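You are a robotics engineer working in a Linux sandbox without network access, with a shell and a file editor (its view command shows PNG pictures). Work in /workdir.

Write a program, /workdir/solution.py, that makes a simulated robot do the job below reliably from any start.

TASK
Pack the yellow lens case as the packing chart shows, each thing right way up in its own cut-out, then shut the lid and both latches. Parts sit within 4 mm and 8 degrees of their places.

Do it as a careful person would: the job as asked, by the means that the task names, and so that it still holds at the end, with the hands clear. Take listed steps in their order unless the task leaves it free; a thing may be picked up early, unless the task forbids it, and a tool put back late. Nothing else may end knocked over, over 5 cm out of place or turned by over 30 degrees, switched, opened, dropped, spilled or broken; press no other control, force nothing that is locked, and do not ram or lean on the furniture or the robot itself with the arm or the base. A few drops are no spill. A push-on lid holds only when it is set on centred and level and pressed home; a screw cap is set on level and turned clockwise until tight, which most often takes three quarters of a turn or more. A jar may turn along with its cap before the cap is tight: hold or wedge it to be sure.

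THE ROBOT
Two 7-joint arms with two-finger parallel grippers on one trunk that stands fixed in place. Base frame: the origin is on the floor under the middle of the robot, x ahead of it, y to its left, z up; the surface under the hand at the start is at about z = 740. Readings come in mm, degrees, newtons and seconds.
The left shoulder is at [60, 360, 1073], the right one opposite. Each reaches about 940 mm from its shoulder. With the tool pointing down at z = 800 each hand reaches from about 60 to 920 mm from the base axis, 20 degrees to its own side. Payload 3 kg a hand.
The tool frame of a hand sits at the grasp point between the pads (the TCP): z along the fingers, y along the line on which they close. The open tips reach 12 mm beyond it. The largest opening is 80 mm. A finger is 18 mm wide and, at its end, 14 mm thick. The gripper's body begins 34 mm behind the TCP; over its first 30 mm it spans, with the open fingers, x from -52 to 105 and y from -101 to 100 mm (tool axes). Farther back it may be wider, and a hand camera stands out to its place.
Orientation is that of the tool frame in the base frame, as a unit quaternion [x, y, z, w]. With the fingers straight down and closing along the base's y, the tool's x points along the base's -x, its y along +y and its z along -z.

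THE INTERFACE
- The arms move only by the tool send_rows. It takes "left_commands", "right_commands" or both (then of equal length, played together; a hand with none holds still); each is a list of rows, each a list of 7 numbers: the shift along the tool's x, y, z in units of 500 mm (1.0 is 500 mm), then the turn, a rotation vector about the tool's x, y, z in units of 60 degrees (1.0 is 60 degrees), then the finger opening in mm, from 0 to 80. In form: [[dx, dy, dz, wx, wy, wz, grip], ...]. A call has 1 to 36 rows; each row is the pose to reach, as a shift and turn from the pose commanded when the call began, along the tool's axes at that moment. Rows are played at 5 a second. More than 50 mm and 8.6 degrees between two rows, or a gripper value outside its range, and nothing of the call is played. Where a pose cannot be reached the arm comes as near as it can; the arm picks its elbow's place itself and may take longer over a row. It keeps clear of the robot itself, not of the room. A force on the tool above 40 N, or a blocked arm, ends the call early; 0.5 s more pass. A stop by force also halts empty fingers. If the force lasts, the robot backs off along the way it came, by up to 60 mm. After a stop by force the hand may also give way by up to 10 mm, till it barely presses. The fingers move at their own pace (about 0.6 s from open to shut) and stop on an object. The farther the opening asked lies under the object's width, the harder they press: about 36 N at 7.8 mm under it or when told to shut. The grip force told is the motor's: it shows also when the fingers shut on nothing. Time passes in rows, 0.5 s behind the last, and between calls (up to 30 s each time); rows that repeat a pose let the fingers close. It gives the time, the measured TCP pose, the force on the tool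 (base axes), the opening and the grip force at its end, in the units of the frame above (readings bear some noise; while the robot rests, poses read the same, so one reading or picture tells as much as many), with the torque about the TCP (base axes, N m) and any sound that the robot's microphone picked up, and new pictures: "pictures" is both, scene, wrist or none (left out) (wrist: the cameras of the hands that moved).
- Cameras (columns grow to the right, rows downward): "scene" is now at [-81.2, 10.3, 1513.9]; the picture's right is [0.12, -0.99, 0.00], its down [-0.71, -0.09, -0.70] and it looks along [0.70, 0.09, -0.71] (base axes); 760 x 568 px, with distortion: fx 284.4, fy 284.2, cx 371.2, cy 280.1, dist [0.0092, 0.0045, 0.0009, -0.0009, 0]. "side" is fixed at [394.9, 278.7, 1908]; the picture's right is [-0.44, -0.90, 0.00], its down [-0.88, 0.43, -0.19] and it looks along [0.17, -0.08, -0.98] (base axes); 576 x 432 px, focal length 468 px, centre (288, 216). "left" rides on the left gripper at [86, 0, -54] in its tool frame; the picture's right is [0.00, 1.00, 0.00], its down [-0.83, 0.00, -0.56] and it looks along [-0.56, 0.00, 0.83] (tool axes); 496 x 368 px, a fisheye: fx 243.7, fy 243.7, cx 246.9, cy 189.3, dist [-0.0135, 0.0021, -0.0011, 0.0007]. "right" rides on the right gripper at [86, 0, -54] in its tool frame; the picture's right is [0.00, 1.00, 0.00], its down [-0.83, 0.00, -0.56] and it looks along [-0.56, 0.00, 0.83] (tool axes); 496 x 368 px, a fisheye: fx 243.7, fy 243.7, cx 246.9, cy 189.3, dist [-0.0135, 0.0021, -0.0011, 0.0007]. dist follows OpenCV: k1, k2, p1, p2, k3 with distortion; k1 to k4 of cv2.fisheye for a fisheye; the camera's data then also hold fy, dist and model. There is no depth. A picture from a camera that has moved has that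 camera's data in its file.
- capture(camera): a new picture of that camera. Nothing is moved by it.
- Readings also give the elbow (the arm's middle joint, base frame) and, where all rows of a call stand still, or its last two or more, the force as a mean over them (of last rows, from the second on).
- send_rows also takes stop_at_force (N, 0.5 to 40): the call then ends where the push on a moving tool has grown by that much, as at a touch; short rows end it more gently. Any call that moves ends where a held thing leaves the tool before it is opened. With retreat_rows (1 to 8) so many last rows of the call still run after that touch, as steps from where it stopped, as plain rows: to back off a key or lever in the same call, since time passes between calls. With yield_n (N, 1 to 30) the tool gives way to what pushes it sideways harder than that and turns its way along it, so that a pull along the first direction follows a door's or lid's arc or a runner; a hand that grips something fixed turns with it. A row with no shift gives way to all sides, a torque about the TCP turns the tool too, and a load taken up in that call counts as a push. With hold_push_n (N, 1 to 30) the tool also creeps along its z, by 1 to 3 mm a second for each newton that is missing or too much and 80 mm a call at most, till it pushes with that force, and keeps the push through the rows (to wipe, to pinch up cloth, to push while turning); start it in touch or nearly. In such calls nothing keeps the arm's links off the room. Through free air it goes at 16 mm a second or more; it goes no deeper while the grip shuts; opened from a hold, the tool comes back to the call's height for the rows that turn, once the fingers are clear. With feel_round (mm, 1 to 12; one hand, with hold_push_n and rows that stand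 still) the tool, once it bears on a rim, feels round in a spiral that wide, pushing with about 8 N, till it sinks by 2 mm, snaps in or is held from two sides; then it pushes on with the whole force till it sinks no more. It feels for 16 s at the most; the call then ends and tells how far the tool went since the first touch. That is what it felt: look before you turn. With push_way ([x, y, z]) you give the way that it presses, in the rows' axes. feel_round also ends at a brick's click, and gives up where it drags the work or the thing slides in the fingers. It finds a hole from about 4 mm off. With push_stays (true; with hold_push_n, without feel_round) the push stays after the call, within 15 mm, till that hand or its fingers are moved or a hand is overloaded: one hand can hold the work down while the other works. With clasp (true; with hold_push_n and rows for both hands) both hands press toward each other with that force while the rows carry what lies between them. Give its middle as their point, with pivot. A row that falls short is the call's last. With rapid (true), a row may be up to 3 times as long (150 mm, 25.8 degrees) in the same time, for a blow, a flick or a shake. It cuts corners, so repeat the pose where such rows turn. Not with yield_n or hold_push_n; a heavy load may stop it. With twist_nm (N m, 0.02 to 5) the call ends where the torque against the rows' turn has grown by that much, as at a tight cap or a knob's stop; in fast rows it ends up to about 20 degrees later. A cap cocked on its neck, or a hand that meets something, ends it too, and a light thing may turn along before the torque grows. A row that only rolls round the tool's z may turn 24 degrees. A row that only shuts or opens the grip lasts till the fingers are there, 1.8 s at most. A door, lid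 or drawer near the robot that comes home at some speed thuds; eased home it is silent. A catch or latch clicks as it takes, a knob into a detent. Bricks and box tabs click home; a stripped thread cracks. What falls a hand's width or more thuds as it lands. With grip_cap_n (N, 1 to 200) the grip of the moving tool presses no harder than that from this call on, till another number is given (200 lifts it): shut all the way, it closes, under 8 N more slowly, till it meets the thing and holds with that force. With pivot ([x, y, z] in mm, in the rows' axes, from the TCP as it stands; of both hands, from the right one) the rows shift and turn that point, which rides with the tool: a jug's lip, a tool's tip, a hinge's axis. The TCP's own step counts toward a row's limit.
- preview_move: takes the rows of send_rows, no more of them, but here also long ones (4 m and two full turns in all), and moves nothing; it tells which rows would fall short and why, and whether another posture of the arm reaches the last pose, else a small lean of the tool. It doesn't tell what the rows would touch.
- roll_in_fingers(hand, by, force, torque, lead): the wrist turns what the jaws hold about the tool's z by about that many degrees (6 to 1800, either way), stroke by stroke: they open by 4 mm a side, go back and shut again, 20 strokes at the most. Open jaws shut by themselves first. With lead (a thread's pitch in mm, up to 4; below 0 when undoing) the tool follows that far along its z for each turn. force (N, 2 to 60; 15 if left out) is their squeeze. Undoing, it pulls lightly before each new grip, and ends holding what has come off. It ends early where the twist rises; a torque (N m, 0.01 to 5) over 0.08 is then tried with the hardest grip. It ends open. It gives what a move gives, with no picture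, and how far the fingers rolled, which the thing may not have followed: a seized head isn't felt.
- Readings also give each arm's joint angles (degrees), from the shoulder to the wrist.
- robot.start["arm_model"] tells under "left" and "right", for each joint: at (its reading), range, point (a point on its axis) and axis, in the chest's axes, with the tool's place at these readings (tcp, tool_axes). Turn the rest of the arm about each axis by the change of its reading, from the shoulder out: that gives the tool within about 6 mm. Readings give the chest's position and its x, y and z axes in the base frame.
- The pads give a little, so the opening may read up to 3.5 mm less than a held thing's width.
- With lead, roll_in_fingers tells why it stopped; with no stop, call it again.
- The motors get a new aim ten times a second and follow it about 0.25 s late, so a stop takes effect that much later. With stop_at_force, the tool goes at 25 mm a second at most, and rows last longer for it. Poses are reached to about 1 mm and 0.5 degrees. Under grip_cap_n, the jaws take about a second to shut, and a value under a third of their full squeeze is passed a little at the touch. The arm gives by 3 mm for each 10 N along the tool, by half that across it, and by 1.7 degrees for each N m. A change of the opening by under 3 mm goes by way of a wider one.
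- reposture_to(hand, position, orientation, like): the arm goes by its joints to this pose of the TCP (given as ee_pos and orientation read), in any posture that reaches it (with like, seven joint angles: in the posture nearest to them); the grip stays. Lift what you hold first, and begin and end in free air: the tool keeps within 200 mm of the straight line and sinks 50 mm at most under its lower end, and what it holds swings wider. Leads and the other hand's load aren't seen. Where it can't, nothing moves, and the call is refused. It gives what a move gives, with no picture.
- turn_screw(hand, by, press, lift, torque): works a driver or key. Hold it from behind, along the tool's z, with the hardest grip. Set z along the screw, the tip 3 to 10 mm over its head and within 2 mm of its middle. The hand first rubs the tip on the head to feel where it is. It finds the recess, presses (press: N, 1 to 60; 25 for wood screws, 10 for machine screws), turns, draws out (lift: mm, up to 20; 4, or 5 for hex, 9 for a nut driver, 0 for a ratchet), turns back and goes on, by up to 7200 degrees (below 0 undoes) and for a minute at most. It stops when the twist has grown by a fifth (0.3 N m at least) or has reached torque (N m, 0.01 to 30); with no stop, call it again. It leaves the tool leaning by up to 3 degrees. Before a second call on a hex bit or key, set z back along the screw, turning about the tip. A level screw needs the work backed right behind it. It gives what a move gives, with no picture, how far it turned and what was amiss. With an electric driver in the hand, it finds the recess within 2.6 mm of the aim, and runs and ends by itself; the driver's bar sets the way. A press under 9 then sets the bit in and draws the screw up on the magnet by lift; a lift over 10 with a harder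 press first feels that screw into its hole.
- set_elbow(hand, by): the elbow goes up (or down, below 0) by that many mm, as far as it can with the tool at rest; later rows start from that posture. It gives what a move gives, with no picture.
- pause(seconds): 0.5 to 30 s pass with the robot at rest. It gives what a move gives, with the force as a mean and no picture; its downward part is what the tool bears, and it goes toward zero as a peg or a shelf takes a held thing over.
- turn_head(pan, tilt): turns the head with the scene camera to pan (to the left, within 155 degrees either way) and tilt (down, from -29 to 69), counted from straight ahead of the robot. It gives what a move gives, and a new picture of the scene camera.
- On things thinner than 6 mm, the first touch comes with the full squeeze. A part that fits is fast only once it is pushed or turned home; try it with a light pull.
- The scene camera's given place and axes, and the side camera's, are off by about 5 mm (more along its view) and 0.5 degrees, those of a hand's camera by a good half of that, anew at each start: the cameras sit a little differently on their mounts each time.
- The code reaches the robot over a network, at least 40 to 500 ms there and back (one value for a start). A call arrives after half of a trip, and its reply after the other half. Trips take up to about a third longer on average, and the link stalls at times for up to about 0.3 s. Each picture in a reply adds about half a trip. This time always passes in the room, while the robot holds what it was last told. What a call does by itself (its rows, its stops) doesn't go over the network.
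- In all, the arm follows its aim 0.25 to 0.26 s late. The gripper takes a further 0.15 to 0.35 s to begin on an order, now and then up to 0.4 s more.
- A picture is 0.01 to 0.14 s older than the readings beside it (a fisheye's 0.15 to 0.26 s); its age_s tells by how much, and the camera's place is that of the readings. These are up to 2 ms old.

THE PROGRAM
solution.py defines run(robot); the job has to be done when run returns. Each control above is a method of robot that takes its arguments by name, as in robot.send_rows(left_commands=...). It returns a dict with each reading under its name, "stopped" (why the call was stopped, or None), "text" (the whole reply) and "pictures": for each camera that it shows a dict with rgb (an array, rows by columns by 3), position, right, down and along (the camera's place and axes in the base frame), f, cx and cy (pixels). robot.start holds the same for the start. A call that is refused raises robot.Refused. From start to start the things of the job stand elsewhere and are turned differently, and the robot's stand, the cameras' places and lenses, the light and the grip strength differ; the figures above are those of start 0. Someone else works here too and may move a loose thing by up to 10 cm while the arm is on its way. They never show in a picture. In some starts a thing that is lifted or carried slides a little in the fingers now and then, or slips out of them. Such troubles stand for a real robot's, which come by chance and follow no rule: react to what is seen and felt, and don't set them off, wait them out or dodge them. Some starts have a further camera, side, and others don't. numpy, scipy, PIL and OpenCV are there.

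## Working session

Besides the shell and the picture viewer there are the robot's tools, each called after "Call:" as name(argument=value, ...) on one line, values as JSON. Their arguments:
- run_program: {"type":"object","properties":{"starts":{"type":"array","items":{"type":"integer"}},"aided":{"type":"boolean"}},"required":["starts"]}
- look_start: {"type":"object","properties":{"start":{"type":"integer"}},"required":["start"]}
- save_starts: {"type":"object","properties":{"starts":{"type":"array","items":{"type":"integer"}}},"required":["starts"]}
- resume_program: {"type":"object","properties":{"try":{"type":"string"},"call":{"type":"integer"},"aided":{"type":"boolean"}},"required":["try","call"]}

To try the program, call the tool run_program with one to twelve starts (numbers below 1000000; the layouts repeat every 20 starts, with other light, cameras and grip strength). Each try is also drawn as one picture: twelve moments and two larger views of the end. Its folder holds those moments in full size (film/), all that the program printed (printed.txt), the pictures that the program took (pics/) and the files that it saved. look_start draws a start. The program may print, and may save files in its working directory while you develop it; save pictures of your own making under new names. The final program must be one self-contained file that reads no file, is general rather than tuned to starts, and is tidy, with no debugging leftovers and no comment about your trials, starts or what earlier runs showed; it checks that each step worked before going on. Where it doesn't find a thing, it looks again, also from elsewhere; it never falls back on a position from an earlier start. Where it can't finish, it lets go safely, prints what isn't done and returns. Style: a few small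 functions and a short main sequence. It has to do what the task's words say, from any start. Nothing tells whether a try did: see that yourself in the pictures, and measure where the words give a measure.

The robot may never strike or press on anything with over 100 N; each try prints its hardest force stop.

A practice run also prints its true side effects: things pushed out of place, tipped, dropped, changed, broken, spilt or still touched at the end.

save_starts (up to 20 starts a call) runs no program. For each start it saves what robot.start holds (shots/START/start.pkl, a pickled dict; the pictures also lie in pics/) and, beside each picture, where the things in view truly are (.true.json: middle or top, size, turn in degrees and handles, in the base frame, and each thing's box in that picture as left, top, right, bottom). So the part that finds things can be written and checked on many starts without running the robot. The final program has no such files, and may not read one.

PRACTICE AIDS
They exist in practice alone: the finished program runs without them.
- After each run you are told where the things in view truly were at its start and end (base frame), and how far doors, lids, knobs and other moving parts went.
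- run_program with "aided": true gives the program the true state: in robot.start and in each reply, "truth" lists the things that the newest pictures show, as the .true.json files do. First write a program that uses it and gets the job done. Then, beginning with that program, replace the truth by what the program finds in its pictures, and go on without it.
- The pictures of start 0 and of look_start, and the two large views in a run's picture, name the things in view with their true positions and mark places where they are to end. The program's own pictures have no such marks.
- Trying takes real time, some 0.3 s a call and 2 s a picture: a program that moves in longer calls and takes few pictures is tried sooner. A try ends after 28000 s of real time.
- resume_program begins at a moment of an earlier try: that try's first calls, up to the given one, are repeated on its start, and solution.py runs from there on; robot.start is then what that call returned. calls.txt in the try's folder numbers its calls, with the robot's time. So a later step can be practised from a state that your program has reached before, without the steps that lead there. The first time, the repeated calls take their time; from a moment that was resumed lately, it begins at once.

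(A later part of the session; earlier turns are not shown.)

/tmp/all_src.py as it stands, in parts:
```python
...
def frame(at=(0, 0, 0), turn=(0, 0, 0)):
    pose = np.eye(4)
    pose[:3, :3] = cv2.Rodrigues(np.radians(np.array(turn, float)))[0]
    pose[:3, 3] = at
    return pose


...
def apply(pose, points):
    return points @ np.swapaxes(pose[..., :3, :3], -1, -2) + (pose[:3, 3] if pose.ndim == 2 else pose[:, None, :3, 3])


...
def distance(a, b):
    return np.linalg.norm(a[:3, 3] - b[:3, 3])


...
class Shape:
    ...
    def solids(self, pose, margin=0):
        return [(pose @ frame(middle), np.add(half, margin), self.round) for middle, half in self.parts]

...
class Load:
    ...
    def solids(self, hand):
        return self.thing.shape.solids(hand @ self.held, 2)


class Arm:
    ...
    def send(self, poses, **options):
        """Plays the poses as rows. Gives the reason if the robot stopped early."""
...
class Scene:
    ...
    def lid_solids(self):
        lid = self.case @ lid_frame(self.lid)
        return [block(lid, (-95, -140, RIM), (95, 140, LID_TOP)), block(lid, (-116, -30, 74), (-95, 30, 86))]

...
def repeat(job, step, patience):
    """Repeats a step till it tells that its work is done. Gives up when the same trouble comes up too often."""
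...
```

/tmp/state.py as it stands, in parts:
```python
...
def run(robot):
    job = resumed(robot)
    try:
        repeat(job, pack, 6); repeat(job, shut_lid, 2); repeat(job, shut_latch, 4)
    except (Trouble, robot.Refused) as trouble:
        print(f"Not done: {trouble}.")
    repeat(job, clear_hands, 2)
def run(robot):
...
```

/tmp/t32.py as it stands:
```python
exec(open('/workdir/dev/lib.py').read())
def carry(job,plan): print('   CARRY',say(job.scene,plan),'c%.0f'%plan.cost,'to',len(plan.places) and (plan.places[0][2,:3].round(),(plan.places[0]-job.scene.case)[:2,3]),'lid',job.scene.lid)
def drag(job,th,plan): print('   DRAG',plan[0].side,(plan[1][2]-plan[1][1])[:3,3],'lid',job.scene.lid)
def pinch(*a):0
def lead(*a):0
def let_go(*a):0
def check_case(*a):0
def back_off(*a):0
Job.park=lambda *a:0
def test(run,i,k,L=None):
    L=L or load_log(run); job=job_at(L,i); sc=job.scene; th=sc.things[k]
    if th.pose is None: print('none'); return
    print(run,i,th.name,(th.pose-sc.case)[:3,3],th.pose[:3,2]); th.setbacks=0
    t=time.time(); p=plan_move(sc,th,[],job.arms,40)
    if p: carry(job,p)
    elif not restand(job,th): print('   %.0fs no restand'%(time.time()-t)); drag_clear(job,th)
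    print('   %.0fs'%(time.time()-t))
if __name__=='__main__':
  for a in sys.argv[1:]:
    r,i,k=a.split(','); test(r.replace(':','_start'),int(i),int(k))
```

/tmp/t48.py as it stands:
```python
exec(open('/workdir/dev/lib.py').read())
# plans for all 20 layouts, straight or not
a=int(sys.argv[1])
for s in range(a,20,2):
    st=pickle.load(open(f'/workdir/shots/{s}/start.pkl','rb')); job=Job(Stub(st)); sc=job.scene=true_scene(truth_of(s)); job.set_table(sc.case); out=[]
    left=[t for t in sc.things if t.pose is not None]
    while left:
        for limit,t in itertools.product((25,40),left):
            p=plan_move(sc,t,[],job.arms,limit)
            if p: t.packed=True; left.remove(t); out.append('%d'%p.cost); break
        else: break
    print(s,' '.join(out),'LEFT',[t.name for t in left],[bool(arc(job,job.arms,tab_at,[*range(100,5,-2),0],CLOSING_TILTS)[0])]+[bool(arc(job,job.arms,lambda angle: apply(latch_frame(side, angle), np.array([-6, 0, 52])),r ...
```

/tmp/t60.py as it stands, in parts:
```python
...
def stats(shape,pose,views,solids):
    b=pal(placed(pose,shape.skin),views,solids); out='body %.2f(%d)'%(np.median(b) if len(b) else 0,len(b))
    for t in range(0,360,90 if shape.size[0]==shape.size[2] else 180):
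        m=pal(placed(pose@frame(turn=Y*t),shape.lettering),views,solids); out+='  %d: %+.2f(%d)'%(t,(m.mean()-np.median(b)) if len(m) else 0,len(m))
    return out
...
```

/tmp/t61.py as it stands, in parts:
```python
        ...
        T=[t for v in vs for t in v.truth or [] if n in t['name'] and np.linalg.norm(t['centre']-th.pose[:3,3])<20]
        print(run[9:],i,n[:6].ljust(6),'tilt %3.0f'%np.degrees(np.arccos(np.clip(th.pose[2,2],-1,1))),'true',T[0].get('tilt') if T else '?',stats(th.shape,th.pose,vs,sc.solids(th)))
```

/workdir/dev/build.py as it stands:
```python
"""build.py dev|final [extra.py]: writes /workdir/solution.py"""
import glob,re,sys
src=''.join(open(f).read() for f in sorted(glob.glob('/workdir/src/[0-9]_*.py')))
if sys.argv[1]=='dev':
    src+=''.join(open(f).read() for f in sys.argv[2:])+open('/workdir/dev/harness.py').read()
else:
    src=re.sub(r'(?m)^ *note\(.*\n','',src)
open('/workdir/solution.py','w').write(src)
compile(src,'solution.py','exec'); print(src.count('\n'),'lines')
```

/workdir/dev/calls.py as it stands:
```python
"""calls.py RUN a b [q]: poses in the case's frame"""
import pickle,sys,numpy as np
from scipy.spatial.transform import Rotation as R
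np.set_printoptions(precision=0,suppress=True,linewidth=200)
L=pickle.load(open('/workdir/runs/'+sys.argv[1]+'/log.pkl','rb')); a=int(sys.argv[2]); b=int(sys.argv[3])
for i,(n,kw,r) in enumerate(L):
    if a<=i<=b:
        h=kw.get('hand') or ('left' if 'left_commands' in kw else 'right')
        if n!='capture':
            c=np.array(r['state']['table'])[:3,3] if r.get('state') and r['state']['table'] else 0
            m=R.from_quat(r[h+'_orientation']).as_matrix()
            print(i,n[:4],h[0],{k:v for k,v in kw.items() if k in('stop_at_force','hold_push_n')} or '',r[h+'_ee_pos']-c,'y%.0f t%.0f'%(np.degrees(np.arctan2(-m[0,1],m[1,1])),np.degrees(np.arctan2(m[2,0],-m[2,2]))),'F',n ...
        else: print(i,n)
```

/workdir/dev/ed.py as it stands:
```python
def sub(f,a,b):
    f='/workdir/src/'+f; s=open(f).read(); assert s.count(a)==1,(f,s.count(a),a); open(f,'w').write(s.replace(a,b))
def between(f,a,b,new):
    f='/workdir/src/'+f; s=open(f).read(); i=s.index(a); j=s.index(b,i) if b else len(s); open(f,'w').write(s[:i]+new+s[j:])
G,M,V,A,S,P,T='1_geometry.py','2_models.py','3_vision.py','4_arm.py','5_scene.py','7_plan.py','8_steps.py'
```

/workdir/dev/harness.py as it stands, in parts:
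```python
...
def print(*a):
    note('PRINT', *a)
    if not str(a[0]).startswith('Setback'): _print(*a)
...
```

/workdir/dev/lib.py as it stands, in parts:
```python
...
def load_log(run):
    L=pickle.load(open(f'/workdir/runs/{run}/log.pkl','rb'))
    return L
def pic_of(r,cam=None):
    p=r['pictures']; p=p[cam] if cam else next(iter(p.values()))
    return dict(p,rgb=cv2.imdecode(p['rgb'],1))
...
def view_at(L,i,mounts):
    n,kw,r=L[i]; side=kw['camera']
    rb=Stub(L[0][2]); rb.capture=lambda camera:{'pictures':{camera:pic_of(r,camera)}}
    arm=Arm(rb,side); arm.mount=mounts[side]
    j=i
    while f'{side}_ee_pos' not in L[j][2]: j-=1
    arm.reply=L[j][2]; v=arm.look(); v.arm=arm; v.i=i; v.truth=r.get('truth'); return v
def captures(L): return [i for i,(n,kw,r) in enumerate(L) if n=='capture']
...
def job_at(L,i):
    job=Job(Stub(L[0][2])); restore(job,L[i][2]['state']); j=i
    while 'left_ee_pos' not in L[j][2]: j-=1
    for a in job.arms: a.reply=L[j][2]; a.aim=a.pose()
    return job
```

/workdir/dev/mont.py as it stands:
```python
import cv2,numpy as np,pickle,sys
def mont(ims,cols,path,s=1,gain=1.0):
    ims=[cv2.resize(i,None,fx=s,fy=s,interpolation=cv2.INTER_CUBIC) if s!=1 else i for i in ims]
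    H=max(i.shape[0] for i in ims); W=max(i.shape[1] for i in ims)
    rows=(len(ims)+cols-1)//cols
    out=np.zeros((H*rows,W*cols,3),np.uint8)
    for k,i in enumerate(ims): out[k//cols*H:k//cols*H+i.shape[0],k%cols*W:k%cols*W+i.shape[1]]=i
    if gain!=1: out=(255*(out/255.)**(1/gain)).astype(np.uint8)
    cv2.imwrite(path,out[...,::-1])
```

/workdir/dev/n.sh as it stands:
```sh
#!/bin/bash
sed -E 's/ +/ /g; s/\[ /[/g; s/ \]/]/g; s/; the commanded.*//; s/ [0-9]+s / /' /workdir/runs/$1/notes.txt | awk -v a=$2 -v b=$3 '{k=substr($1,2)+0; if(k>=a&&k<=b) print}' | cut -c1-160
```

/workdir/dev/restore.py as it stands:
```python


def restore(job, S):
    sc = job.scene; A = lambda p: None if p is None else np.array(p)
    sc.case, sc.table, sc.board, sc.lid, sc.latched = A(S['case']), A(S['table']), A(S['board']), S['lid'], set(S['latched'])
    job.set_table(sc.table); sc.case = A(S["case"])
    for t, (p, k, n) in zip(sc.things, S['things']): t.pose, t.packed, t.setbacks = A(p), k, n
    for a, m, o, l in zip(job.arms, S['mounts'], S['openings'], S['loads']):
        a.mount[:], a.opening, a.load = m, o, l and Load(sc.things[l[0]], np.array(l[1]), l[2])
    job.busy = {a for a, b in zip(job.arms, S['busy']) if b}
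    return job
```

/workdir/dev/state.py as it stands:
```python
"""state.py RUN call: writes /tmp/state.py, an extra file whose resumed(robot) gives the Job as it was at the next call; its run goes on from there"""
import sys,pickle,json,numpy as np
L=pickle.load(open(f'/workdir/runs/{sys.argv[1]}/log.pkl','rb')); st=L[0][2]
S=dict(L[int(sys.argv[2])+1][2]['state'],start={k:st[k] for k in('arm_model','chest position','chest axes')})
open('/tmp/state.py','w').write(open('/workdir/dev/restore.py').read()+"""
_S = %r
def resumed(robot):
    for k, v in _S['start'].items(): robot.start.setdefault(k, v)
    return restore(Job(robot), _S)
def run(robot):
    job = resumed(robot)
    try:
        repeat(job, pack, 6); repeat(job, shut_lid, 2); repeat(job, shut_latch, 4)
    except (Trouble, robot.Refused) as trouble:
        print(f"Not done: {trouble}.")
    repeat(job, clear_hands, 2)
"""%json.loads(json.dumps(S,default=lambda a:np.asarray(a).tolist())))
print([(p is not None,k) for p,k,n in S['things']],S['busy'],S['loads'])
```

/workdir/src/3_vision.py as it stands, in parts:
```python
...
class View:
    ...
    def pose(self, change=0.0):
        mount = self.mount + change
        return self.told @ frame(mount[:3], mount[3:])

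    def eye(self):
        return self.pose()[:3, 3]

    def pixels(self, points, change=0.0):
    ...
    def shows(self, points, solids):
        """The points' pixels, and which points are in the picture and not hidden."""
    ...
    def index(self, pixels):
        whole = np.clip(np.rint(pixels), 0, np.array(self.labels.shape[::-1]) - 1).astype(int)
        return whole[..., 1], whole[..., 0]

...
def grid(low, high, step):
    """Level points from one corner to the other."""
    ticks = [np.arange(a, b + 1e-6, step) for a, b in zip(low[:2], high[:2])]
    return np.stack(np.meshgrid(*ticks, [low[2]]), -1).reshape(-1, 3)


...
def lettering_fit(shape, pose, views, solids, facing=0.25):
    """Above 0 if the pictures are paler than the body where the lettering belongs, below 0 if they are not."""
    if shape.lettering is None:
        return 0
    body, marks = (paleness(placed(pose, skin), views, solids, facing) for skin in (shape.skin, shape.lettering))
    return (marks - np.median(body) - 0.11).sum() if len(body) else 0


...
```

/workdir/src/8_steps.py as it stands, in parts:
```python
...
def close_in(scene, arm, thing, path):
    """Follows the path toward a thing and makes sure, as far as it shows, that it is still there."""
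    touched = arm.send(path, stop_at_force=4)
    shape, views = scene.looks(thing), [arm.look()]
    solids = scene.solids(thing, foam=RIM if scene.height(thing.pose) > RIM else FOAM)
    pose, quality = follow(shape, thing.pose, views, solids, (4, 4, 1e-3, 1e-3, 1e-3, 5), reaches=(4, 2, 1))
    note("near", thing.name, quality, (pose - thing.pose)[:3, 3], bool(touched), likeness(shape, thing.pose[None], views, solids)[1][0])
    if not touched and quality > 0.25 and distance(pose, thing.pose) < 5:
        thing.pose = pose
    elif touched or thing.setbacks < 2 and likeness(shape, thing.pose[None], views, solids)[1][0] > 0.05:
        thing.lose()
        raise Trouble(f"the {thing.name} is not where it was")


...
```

```bash
cd /workdir; python3 - <<'E'
import pickle,glob,os,numpy as np
for d in sorted(glob.glob('/workdir/runs/01[789]_*')+glob.glob('/workdir/runs/021_*')):
    L=pickle.load(open(d+'/log.pkl','rb')); bad={}
    for i,(n,kw,r) in enumerate(L):
        st=r.get('state')
        if not st or not st['case'] or not r.get('truth'): continue
        c=np.array(st['case'])[:3,3]
        names=["air blower","fisheye lens","portrait lens","wide lens","lens brush","card holder","filter wallet","battery","battery","flash unit"]
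        seats=[(46,-105),(46,-48),(46,18),(46,94),(-70,6),(-62,-86),(-14,-80),(-20,34),(-20,-8),(-40,92)]
        for nm,s,(p,k,_) in zip(names,seats,st['things']):
            if k:
                for t in r['truth']:
                    if nm in t['name'] and np.hypot(*(np.array(t['centre'][:2])-c[:2]-s))<10 and t.get('tilt',0)>5: bad.setdefault(nm,[]).append((i,t['tilt']))
    if bad: print(os.path.basename(d),{k:(v[0],v[-1]) for k,v in bad.items()},len(L))
E
export OMP_NUM_THREADS=1 OPENBLAS_NUM_THREADS=1; cat > /tmp/t63.py <<'E'
exec(open('/tmp/t61.py').read().replace("stats(th.shape,th.pose,vs,sc.solids(th))","np.round([lettering_fit(th.shape,th.pose@frame(turn=Y*t),vs,sc.solids(th)) for t in range(0,360,90 if 'wall' in n else 180)],1)"))
E
python3 /tmp/t63.py | sort -k3,3 -s | awk '{printf "%s | ", $0; if(NR%2==0) print ""}' | sed -E 's/ +/ /g'
```

```text
018_start73 {'lens brush': ((742, 180), (1096, 180))} 1097
018_start75 {'lens brush': ((214, 51), (1851, 51))} 1855
018_start77 {'lens brush': ((282, 6), (660, 6))} 661
018_start78 {'lens brush': ((728, 174), (788, 180))} 789
018_start79 {'lens brush': ((514, 180), (648, 180))} 649
018_start80 {'lens brush': ((417, 180), (657, 180))} 658
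019_start86 {'card holder': ((396, 6), (669, 6))} 670
019_start87 {'lens brush': ((411, 180), (769, 180))} 770
019_start92 {'lens brush': ((588, 180), (647, 180))} 648
85 519 batter tilt 90 true 90 [ 35.2 -58.9] | 85 562 batter tilt 90 true 90 [ 36.8 -56.7] | 
88 388 batter tilt 89 true 90 [ 15.5 -10.4] | 90 367 batter tilt 0 true 0 [ 19.4 -31.8] | 
91 387 batter tilt 91 true 90 [ 40.3 -52.9] | 93 453 batter tilt 90 true 90 [ 24.7 -54.5] | 
93 523 batter tilt 90 true 90 [ 29.6 -48.5] | 108 429 batter tilt 90 true 90 [ 33.9 -65.7] | 
110 170 batter tilt 0 true 0 [13.9 -9.5] | 118 194 batter tilt 180 true 0 [ 3.6 -4.8] | 
118 224 batter tilt 180 true 0 [ 5.6 -3.5] | 118 254 batter tilt 180 true 0 [ 6.2 -51.3] | 
121 241 batter tilt 90 true ? [31.5 -6.1] | 123 290 batter tilt 90 true ? [ 33.7 -53.5] | 
107 310 card h tilt 125 true ? [0. 0.] | 107 718 card h tilt 133 true ? [0. 0.] | 
107 841 card h tilt 136 true ? [0. 0.] | 107 1036 card h tilt 45 true ? [0. 0.] | 
109 316 card h tilt 90 true 90 [157.3 -75.4] | 109 374 card h tilt 90 true 90 [150.5 -72.4] | 
111 255 card h tilt 90 true 90 [142.2 -71.3] | 124 207 card h tilt 90 true ? [139. -74.1] | 
124 277 card h tilt 90 true ? [149.9 -76.3] | 124 318 card h tilt 90 true ? [145.4 -71.1] | 
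83 211 filter tilt 40 true 40 [ 33. 0.3 -11.8 6.2] | 84 298 filter tilt 0 true 0 [ 36.9 -11.8 -35.4 -6.7] | 
84 345 filter tilt 90 true 90 [ 31.7 -17.6 -61.9 -5.7] | 87 481 filter tilt 90 true 90 [ 27.5 -16.1 -66.6 -14.9] | 
87 523 filter tilt 90 true 90 [ 35. -18.2 -68.3 -14.2] | 89 207 filter tilt 90 true 90 [ 16.7 -11.3 -29.3 -4.4] | 
93 369 filter tilt 0 true 0 [ 26.7 -13.5 -30.9 -6. ] | 104 299 filter tilt 0 true ? [ 31.8 -6.4 -33.3 -3.7] | 
98 340 filter tilt 0 true ? [ 25.2 -3.3 -33.3 -10.2] | 107 430 filter tilt 85 true 85 [ 9.5 -27.1 -67.2 -18.9] | 
112 312 filter tilt 90 true 90 [ 11.4 -3.5 -12. 3.4] | 113 198 filter tilt 90 true 90 [ 41.8 -11.1 -60.5 0.2] | 
113 243 filter tilt 90 true 90 [ 33.1 -18.1 -69.5 -8.6] | 117 446 filter tilt 90 true 90 [ 13.4 -1.8 -13.7 3.2] | 
118 510 filter tilt 90 true 90 [ 2.1 -22.6 -67.4 -25.8] | 129 208 filter tilt 0 true ? [ 19.6 -6.8 -22.5 -2. ] | 
84 185 lens b tilt 88 true 90 [19.3 -0.2] | 85 431 lens b tilt 90 true 90 [29.2 -1.3] | 
85 882 lens b tilt 90 true 90 [30.7 -4.1] | 85 920 lens b tilt 90 true 90 [35. 4.6] | 
85 1070 lens b tilt 90 true 90 [31.2 -3.7] | 85 1114 lens b tilt 90 true 90 [35.3 4.6] | 
86 283 lens b tilt 89 true 89 [ 25. -12.2] | 87 364 lens b tilt 180 true 0 [ 7.8 41.4] | 
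88 228 lens b tilt 90 true 90 [36.8 3.4] | 89 310 lens b tilt 31 true 32 [37.8 0.8] | 
89 345 lens b tilt 86 true 87 [30.9 -8.3] | 90 355 lens b tilt 90 true 90 [30.7 9.4] | 
91 234 lens b tilt 84 true 88 [16.3 -5.3] | 92 260 lens b tilt 87 true 88 [28.5 -5.6] | 
92 352 lens b tilt 180 true 0 [ 7.3 36.3] | 109 514 lens b tilt 90 true 90 [13. 0.3] | 
109 595 lens b tilt 90 true 90 [30.8 -4.3] | 110 366 lens b tilt 85 true 89 [21.6 -5.3] | 
115 161 lens b tilt 180 true 180 [ 10.7 -39.2] | 117 225 lens b tilt 93 true 90 [ 16.6 -11.6] | 
118 351 lens b tilt 86 true 90 [ 28.1 -11.9] | 119 348 lens b tilt 6 true ? [21.5 2.5] | 
119 416 lens b tilt 90 true ? [ 32.9 -10.3] | 129 288 lens b tilt 180 true ? [ 4.4 41. ] | 
129 373 lens b tilt 97 true ? [19.4 2. ] | 129 408 lens b tilt 90 true ? [29.4 2.9] | 
129 468 lens b tilt 90 true ? [ 6.1 -6.4] | 
```

```bash
cd /workdir; export OMP_NUM_THREADS=1 OPENBLAS_NUM_THREADS=1; (timeout 550 python3 /tmp/t48.py 0 > /tmp/q0.txt 2>&1 &  timeout 550 python3 /tmp/t48.py 1 > /tmp/q1.txt 2>&1; wait); diff /tmp/p0.txt /tmp/q0.txt; diff /tmp/p1.txt /tmp/q1.txt; echo same?; cat /tmp/t54.py | head -30
```

```text
same?
exec(open('/tmp/t32.py').read().split("if __name__")[0])
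def sim(run,i,k,pose=None,L=None):
    L=L or load_log(run); job=job_at(L,i); sc=job.scene; th=sc.things[k]; th.setbacks=0
    if pose is not None: th.pose=sc.case@pose; th.packed=False
    for n in range(5):
        print(th.name,(th.pose-sc.case)[:3,3],th.pose[:3,0],th.pose[:3,2])
        t=time.time(); p=plan_move(sc,th,[],job.arms,40)
        if p: carry(job,p); return
        if restand(job,th): print('   %.0fs'%(time.time()-t)); return
        print('   %.0fs no restand'%(time.time()-t)); t=time.time()
        plan=plan_drag(sc,th,job.arms)
        if not plan: print('no drag %.0fs'%(time.time()-t)); return
        keys=plan[1]; spot=(keys[1]@frame(12*Z))[:3,3]; st=(keys[2]-keys[1])[:3,3]
        print('   drag',spot-th.pose[:3,3],st,'%.0fs'%(time.time()-t)); th.pose=dragged(th.pose,spot,st)@th.pose; th.setbacks+=1
if __name__=='__main__':
  for a in sys.argv[1:]:
    r,i,k=a.split(','); sim(r.replace(':','_start'),int(i),int(k))
```

```bash
cd /workdir; python3 - <<'E'
s=open('dev/state.py').read()
a=s.index('    try:\n        repeat(job, pack, 6)'); b=s.index('    repeat(job, clear_hands, 2)')
s=s[:a]+'    print(repeat(job, pack, 4) and repeat(job, shut, 2))\n'+s[b:]
open('dev/state.py','w').write(s)
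E
python3 dev/state.py 019_start92 587; python3 dev/build.py dev /tmp/state.py
```

```text
[(False, True), (False, True), (False, True), (False, True), (False, True), (False, True), (False, True), (False, True), (False, True), (False, True)] [True, False] [None, None]
1916 lines
```

Call:
resume_program(try="019_start92", call=587, aided=true)

```text
start 92: the program ran to its end; ended at 1996 s after 233 calls; force stops 0; side effects: none; picture: runs/024_start92/film.png
truly, at the start (base frame, mm): wide lens middle [552.0, -169.0, 770.0], turned 163.0 degrees; portrait lens middle [583.0, 376.0, 778.0], turned -148.0 degrees; fisheye lens middle [364.0, 298.0, 765.0], turned 91.0 degrees; air blower middle [491.0, -301.0, 783.0], turned 164.0 degrees; flash unit middle [300.0, 76.0, 777.0], turned 55.0 degrees; orange battery middle [305.0, -26.0, 767.0], turned -17.0 degrees; orange battery middle [603.0, 506.0, 767.0], turned -69.0 degrees; filter wallet middle [332.0, 358.0, 769.0], turned -155.0 degrees; card holder middle [467.0, -99.0, 763.0], turned 0.0 degrees; lens brush middle [410.0, 465.0, 751.0], turned -149.0 degrees; lens case lid middle [613.0, 98.0, 898.0], turned to 100.0 degrees (shut 0.0, open 100.0); left lens case latch middle [331.0, 183.0, 776.0], turned to 70.0 degrees (shut 0.0, open 70.0); yellow lens case middle [457.0, 98.0, 772.0], turned -90.0 degrees; right lens case latch middle [331.0, 13.0, 776.0], turned to 70.0 degrees (shut 0.0, open 70.0); packing chart middle [755.0, 390.0, 873.0], turned -89.0 degrees
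truly, at the end (base frame, mm): wide lens middle [509.0, 193.0, 800.0], turned 135.0 degrees; portrait lens middle [509.0, 115.0, 794.0], turned -123.0 degrees; fisheye lens middle [509.0, 49.0, 801.0], turned 122.0 degrees; air blower middle [509.0, -8.0, 793.0], turned 170.0 degrees; flash unit middle [424.0, 190.0, 795.0], turned -90.0 degrees; orange battery middle [443.0, 90.0, 799.0], turned -90.0 degrees; orange battery middle [444.0, 132.0, 799.0], turned -90.0 degrees; filter wallet middle [450.0, 19.0, 797.0], turned 90.0 degrees; card holder middle [402.0, 12.0, 801.0], turned 90.0 degrees; lens brush middle [394.0, 105.0, 801.0], turned 90.0 degrees; packing chart middle [755.0, 390.0, 873.0], turned -89.0 degrees
truly, parts that move: lens case lid turns from 0 (shut) to 100 (open) degrees: 100 at the start, 100 to 100 on the way, 100 at the end; left lens case latch turns from 0 (shut) to 70 (open) degrees: 70 at the start, 70 to 70 on the way, 70 at the end; right lens case latch turns from 0 (shut) to 70 (open) degrees: 70 at the start, 70 to 70 on the way, 70 at the end
False
```

```bash
cd /workdir; dev/n.sh 024_start92 0 300 | grep -v -E "^#[0-9]+ case" | awk '!/seated/ || /brush/' | head -50
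```

```text
#10 seated lens brush 0.95 [0.8 0.1 1.9] [-0.1 0.4 -0.4] -23.66
#27 seated lens brush 0.96 [-0.6 0. 1.5] [-0. -0.1 -0.3] -54.55
#27 anyhow lens brush 0.96 [-70.7 5.9 62.5] [0. -0. 1.] [0.0, 0.05, 0.0, 0.0, 0.96]
#27 top [-56.1, 0.0]
#35 seated lens brush 0.93 [-0.8 0.2 1.2] [0. -0.3 -0.4] -29.28
#35 anyhow lens brush 0.93 [-70.9 6.2 62.2] [-0. 0. -1.] [0.0, 0.0, 0.0, 0.0, 0.93]
#35 top [0.0, -34.3]
#35 PRINT Setback: no way to take: lens brush.
#52 seated lens brush 0.96 [-0.7 -0. 1.5] [-0.1 0.1 -0.3] -54.82
#52 anyhow lens brush 0.96 [-70.6 5.8 62.6] [0. -0. -1.] [0.0, 0.06, 0.0, 0.0, 0.96]
#52 top [0.0, -57.1]
#60 seated lens brush 0.92 [-0.9 0. 0.6] [-0. 0. -0.3] -28.32
#60 anyhow lens brush 0.92 [-71. 5.9 61.7] [-0. -0. -1.] [0.0, 0.0, 0.0, 0.0, 0.92]
#60 top [0.0, -32.9]
#60 drag lens brush [0.7 30. 0.]
#83 seated lens brush 0.97 [0.4 1. 1.4] [-0. -0.1 0.1] -54.75
#83 anyhow lens brush 0.97 [-69.9 6.9 62.5] [-0.1 -0. -1.] [0.0, 0.05, 0.0, 0.0, 0.97]
#83 top [0.0, -57.5]
#91 seated lens brush 0.92 [0.5 1.3 1.5] [0. 0. 0.1] -28.91
#91 anyhow lens brush 0.93 [-69.5 7.3 62.5] [0. -0. -1.] [0.0, 0.0, 0.0, 0.0, 0.93]
#91 top [0.0, -32.6]
#91 plan lens brush c50 left w16 pick[y-89 t0 o26 n2 c21] place[y135 t89 o22 n2 c5] 10 0.00
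#93 follow lens brush 0.95 0.20 0.85 [-0.1 1. -0.]
#95 near lens brush 0.86 [-0.3 -0.7 -0.] False 0.21
#97 near lens brush 0.83 [0.3 0.5 -0.] True 0.21
#97 PRINT Setback: the lens brush is not where it was.
#116 seated lens brush 0.96 [0.5 1. 1.4] [0. 0.2 0.1] -54.18
#116 anyhow lens brush 0.96 [-69.6 6.9 62.4] [0. -0. -1.] [0.0, 0.05, 0.0, 0.0, 0.96]
#116 top [0.0, -55.6]
#124 seated lens brush 0.93 [0.4 1. 1.1] [-0.1 -0.1 0.1] -28.95
#124 anyhow lens brush 0.94 [-70. 6.9 61.9] [0.1 0. 1.] [0.0, 0.0, 0.0, 0.0, 0.94]
#124 top [-30.3, 0.0]
#124 plan lens brush c44 left w16 pick[y-89 t0 o26 n2 c11] place[y135 t89 o22 n2 c5] 10 0.00
#126 follow lens brush 0.93 0.20 0.87 [-0.4 -0.2 -0.]
#128 near lens brush 0.88 [-0.1 0.2 -0.] False 0.21
#130 near lens brush 0.81 [0. 0.6 -0.] True 0.21
#130 PRINT Setback: the lens brush is not where it was.
#149 seated lens brush 0.96 [0.5 1. 1.4] [-0.2 -0.1 0.1] -55.57
#149 anyhow lens brush 0.96 [-69.4 6.9 62.4] [0. 0. -1.] [0.0, 0.05, 0.0, 0.0, 0.96]
#149 top [0.0, -57.1]
#157 seated lens brush 0.93 [0.4 1.2 1.1] [-0.2 -0. 0.3] -28.93
#157 anyhow lens brush 0.92 [-69.6 7.1 62.1] [0. -0. -1.] [0.0, 0.0, 0.0, 0.0, 0.92]
#157 top [0.0, -32.8]
#157 plan lens brush c52 left w16 pick[y-89 t0 o26 n2 c21] place[y135 t89 o22 n2 c5] 10 0.00
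#159 follow lens brush 0.93 0.20 0.83 [-0.4 0.4 -0.]
#161 near lens brush 0.87 [0.2 0.4 -0.] False 0.21
#163 near lens brush 0.76 [0.1 0.3 -0.] True 0.21
#163 PRINT Setback: the lens brush is not where it was.
#182 seated lens brush 0.96 [0.5 0.9 1.5] [0. 0. 0.] -53.69
#182 anyhow lens brush 0.96 [-70.1 6.8 62.5] [0.1 0. 1.] [0.0, 0.05, 0.0, 0.0, 0.96]
```

```bash
cd /workdir; python3 dev/calls.py 024_start92 91 99; python3 dev/calls.py 024_start92 124 132;  dev/n.sh 024_start92 183 300 | grep -E "plan|PRINT|near"
```

```text
91 capture
92 repo l  [-69.  26. 138.] y-90 t-0 F [ 0. -0.  0.] w80 
93 capture
94 send l {'stop_at_force': 4} [-69.  27. 114.] y-90 t-0 F [-0.  0.  0.] w26 
95 capture
96 send l {'stop_at_force': 4} [-70.  25.  80.] y-90 t-0 F [-0.  0.  1.] w26 stopped in row 10 (left hand): the force
97 capture
98 send l  [-69.  27. 137.] y-90 t-0 F [ 0. -0. -0.] w26 
99 repo l  [-56.  52. 216.] y12 t10 F [-1.  2.  0.] w26 
124 capture
125 repo l  [-69.  26. 137.] y-90 t-0 F [ 0.  0. -0.] w79 
126 capture
127 send l {'stop_at_force': 4} [-70.  25. 114.] y-90 t-0 F [-0. -1. -1.] w25 
128 capture
129 send l {'stop_at_force': 4} [-69.  26.  80.] y-90 t-0 F [-0.  0. -1.] w25 stopped in row 10 (left hand): the force
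130 capture
131 send l  [-69.  25. 138.] y-90 t-0 F [ 1.  1. -0.] w25 
132 repo l  [-56.  51. 215.] y11 t9 F [0. 0. 0.] w25 
#190 plan lens brush c33 left w16 pick[y-89 t0 o26 n2 c10] place[y135 t89 o22 n2 c5] 10 0.00
#194 near lens brush 0.84 [-0.2 1. -0.] False 0.21
#196 near lens brush 0.75 [0.4 0.5 -0.] True 0.20
#196 PRINT Setback: the lens brush is not where it was.
#223 plan lens brush c46 left w16 pick[y-109 t0 o38 n2 c21] place[y135 t89 o22 n2 c5] 10 0.00
#227 near lens brush 0.77 [0.1 -0.5 -0.] False 0.19
#229 near lens brush 0.83 [0. 0.5 -0.] True 0.09
#229 PRINT Setback: the lens brush is not where it was.
#230 PRINT False
```

```bash
cd /workdir; python3 - <<'E'
exec(open('/workdir/dev/ed.py').read())
sub(T,'''    touched = arm.send(path, stop_at_force=4)
''','''    touched = arm.send(path, stop_at_force=4) and distance(arm.pose(), path[-1]) > 4
''')
E
python3 dev/build.py dev /tmp/state.py
```

```text
1916 lines
```

Call:
resume_program(try="019_start92", call=587, aided=true)

```text
start 92: the program ran to its end; ended at 1753 s after 195 calls; force stops 0; side effects: none; picture: runs/025_start92/film.png
truly, at the start (base frame, mm): wide lens middle [552.0, -169.0, 770.0], turned 163.0 degrees; portrait lens middle [583.0, 376.0, 778.0], turned -148.0 degrees; fisheye lens middle [364.0, 298.0, 765.0], turned 91.0 degrees; air blower middle [491.0, -301.0, 783.0], turned 164.0 degrees; flash unit middle [300.0, 76.0, 777.0], turned 55.0 degrees; orange battery middle [305.0, -26.0, 767.0], turned -17.0 degrees; orange battery middle [603.0, 506.0, 767.0], turned -69.0 degrees; filter wallet middle [332.0, 358.0, 769.0], turned -155.0 degrees; card holder middle [467.0, -99.0, 763.0], turned 0.0 degrees; lens brush middle [410.0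, 465.0, 751.0], turned -149.0 degrees; lens case lid middle [613.0, 98.0, 898.0], turned to 100.0 degrees (shut 0.0, open 100.0); left lens case latch middle [331.0, 183.0, 776.0], turned to 70.0 degrees (shut 0.0, open 70.0); yellow lens case middle [457.0, 98.0, 772.0], turned -90.0 degrees; right lens case latch middle [331.0, 13.0, 776.0], turned to 70.0 degrees (shut 0.0, open 70.0); packing chart middle [755.0, 390.0, 873.0], turned -89.0 degrees
truly, at the end (base frame, mm): wide lens middle [508.0, 193.0, 800.0], turned 135.0 degrees; portrait lens middle [508.0, 116.0, 794.0], turned -123.0 degrees; fisheye lens middle [507.0, 50.0, 801.0], turned 122.0 degrees; air blower middle [507.0, -7.0, 793.0], turned 170.0 degrees; flash unit middle [423.0, 190.0, 795.0], turned -90.0 degrees; orange battery middle [443.0, 90.0, 799.0], turned -90.0 degrees; orange battery middle [442.0, 133.0, 799.0], turned -90.0 degrees; packing chart middle [755.0, 390.0, 873.0], turned -89.0 degrees; left lens case latch middle [356.0, 183.0, 800.0], turned to 0.0 degrees (shut 0.0, open 70.0); right lens case latch middle [355.0, 13.0, 800.0], turned to 0.1 degrees (shut 0.0, open 70.0)
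truly, parts that move: lens case lid turns from 0 (shut) to 100 (open) degrees: 100 at the start, -0 to 100 on the way, -0 at the end; left lens case latch turns from 0 (shut) to 70 (open) degrees: 70 at the start, 0 to 70 on the way, 0 at the end; right lens case latch turns from 0 (shut) to 70 (open) degrees: 70 at the start, 0.1 to 70 on the way, 0.1 at the end
True
```

```bash
cd /workdir; dev/n.sh 025_start92 0 300 | grep -E "plan|PRINT|drag|stands|STOP|seated lens brush|width"; python3 - <<'E'
import pickle
L=pickle.load(open('/workdir/runs/025_start92/log.pkl','rb'))
print([(i,t['tilt']) for i,(n,k,r) in enumerate(L) for t in r.get('truth') or [] if 'brush' in t['name'] and n=='capture'][::4])
E
```

```text
#10 seated lens brush 0.95 [0.8 0.1 1.9] [-0.1 0.2 -0.6] -22.69
#27 seated lens brush 0.97 [0.8 0. 1.2] [0.1 0.1 -0.4] -54.04
#35 seated lens brush 0.93 [0.8 0.2 1.2] [-0. 0.2 -0.4] -29.54
#35 PRINT Setback: no way to take: lens brush.
#52 seated lens brush 0.97 [0.8 -0.1 1.2] [0.2 -0. -0.4] -54.91
#60 seated lens brush 0.93 [0.7 0.1 1.3] [0.1 -0.3 -0.4] -29.18
#60 plan lens brush c34 left w16 pick[y-90 t0 o26 n2 c12] place[y135 t89 o22 n2 c5] 10 0.00
#67 width 15.20 16.00
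#85 stands 0.84
#85 plan lens brush c30 left w16 pick[y154 t-44 o38 n2 c20] place[y0 t44 o22 n2 c4] 8 1.00
#103 width 15.60 16.00
#117 stands 0.76
#117 plan lens brush c19 left w16 pick[y0 t10 o38 n2 c3] place[y-89 t9 o22 n2 c9] 0 
#125 width 15.00 16.00
#137 seated lens brush 0.76 [0.1 -0.2 1.2] [0.1 -0.6 0.] 7.78
#146 seated lens brush 0.78 [0.5 -0.1 1.5] [-0.2 0.2 0.2] 27.17
#192 PRINT True
[(4, 180), (15, 180), (24, 180), (33, 180), (42, 180), (52, 180), (60, 180), (80, 90), (101, 90), (122, 0), (140, 0), (151, 0), (192, 0)]
```

```bash
cd /workdir; cat > /tmp/t64.py <<'E'
exec(open('/workdir/dev/lib.py').read())
L=load_log('022_start123'); job=job_at(L,60); m={x.side:x.mount for x in job.arms}; B=job.scene.board
best=[]
for i in captures(L):
    v=view_at(L,i,m); pts=apply(B,grid((-150,-200,0),(150,200),50)); px,sh=v.shows(pts,job.scene.lid_solids())
    best.append((sh.mean()/np.linalg.norm(v.eye()-B[:3,3]),i))
ims=[]
for _,i in sorted(best)[::-1][:2]:
    v=view_at(L,i,m); a,b=np.meshgrid(np.arange(170,-170,-.5),np.arange(230,-230,-.5),indexing='ij')
    px=v.pixels(apply(B,np.stack([a,b,0*a],-1).reshape(-1,3))).reshape(*a.shape,2).astype(np.float32)
    ims.append(cv2.remap(pic_of(L[i][2])['rgb'],px[...,0],px[...,1],cv2.INTER_CUBIC))
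cv2.imwrite('/tmp/chart.png',np.hstack(ims)[...,::-1])
E
python3 /tmp/t64.py
```

```text
(no output)
```

View /tmp/chart.png

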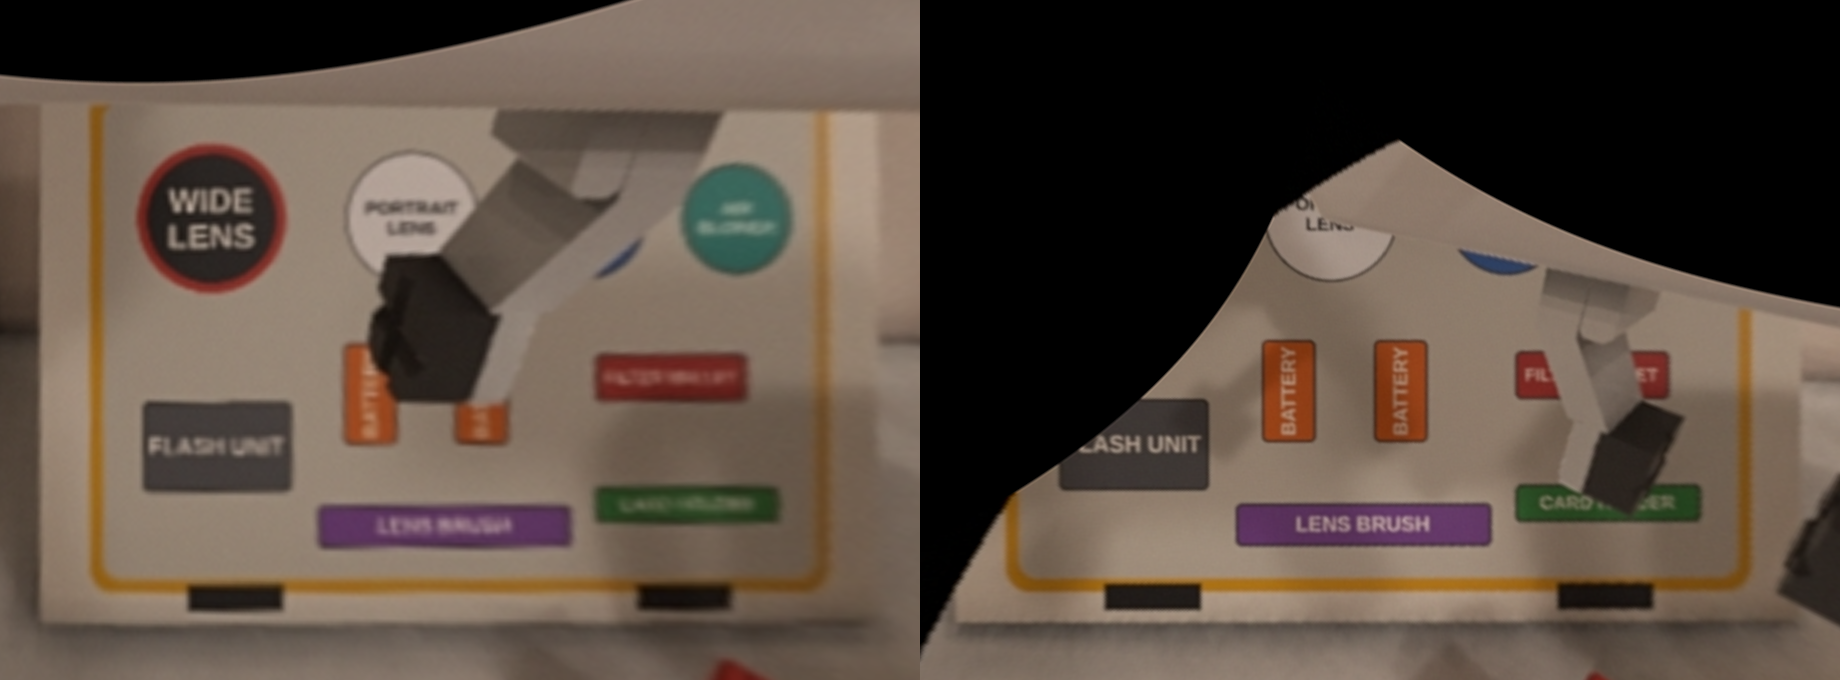

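```bash
cd /workdir; python3 dev/build.py dev; cp -r src /tmp/src_026
```

```text
1896 lines
```

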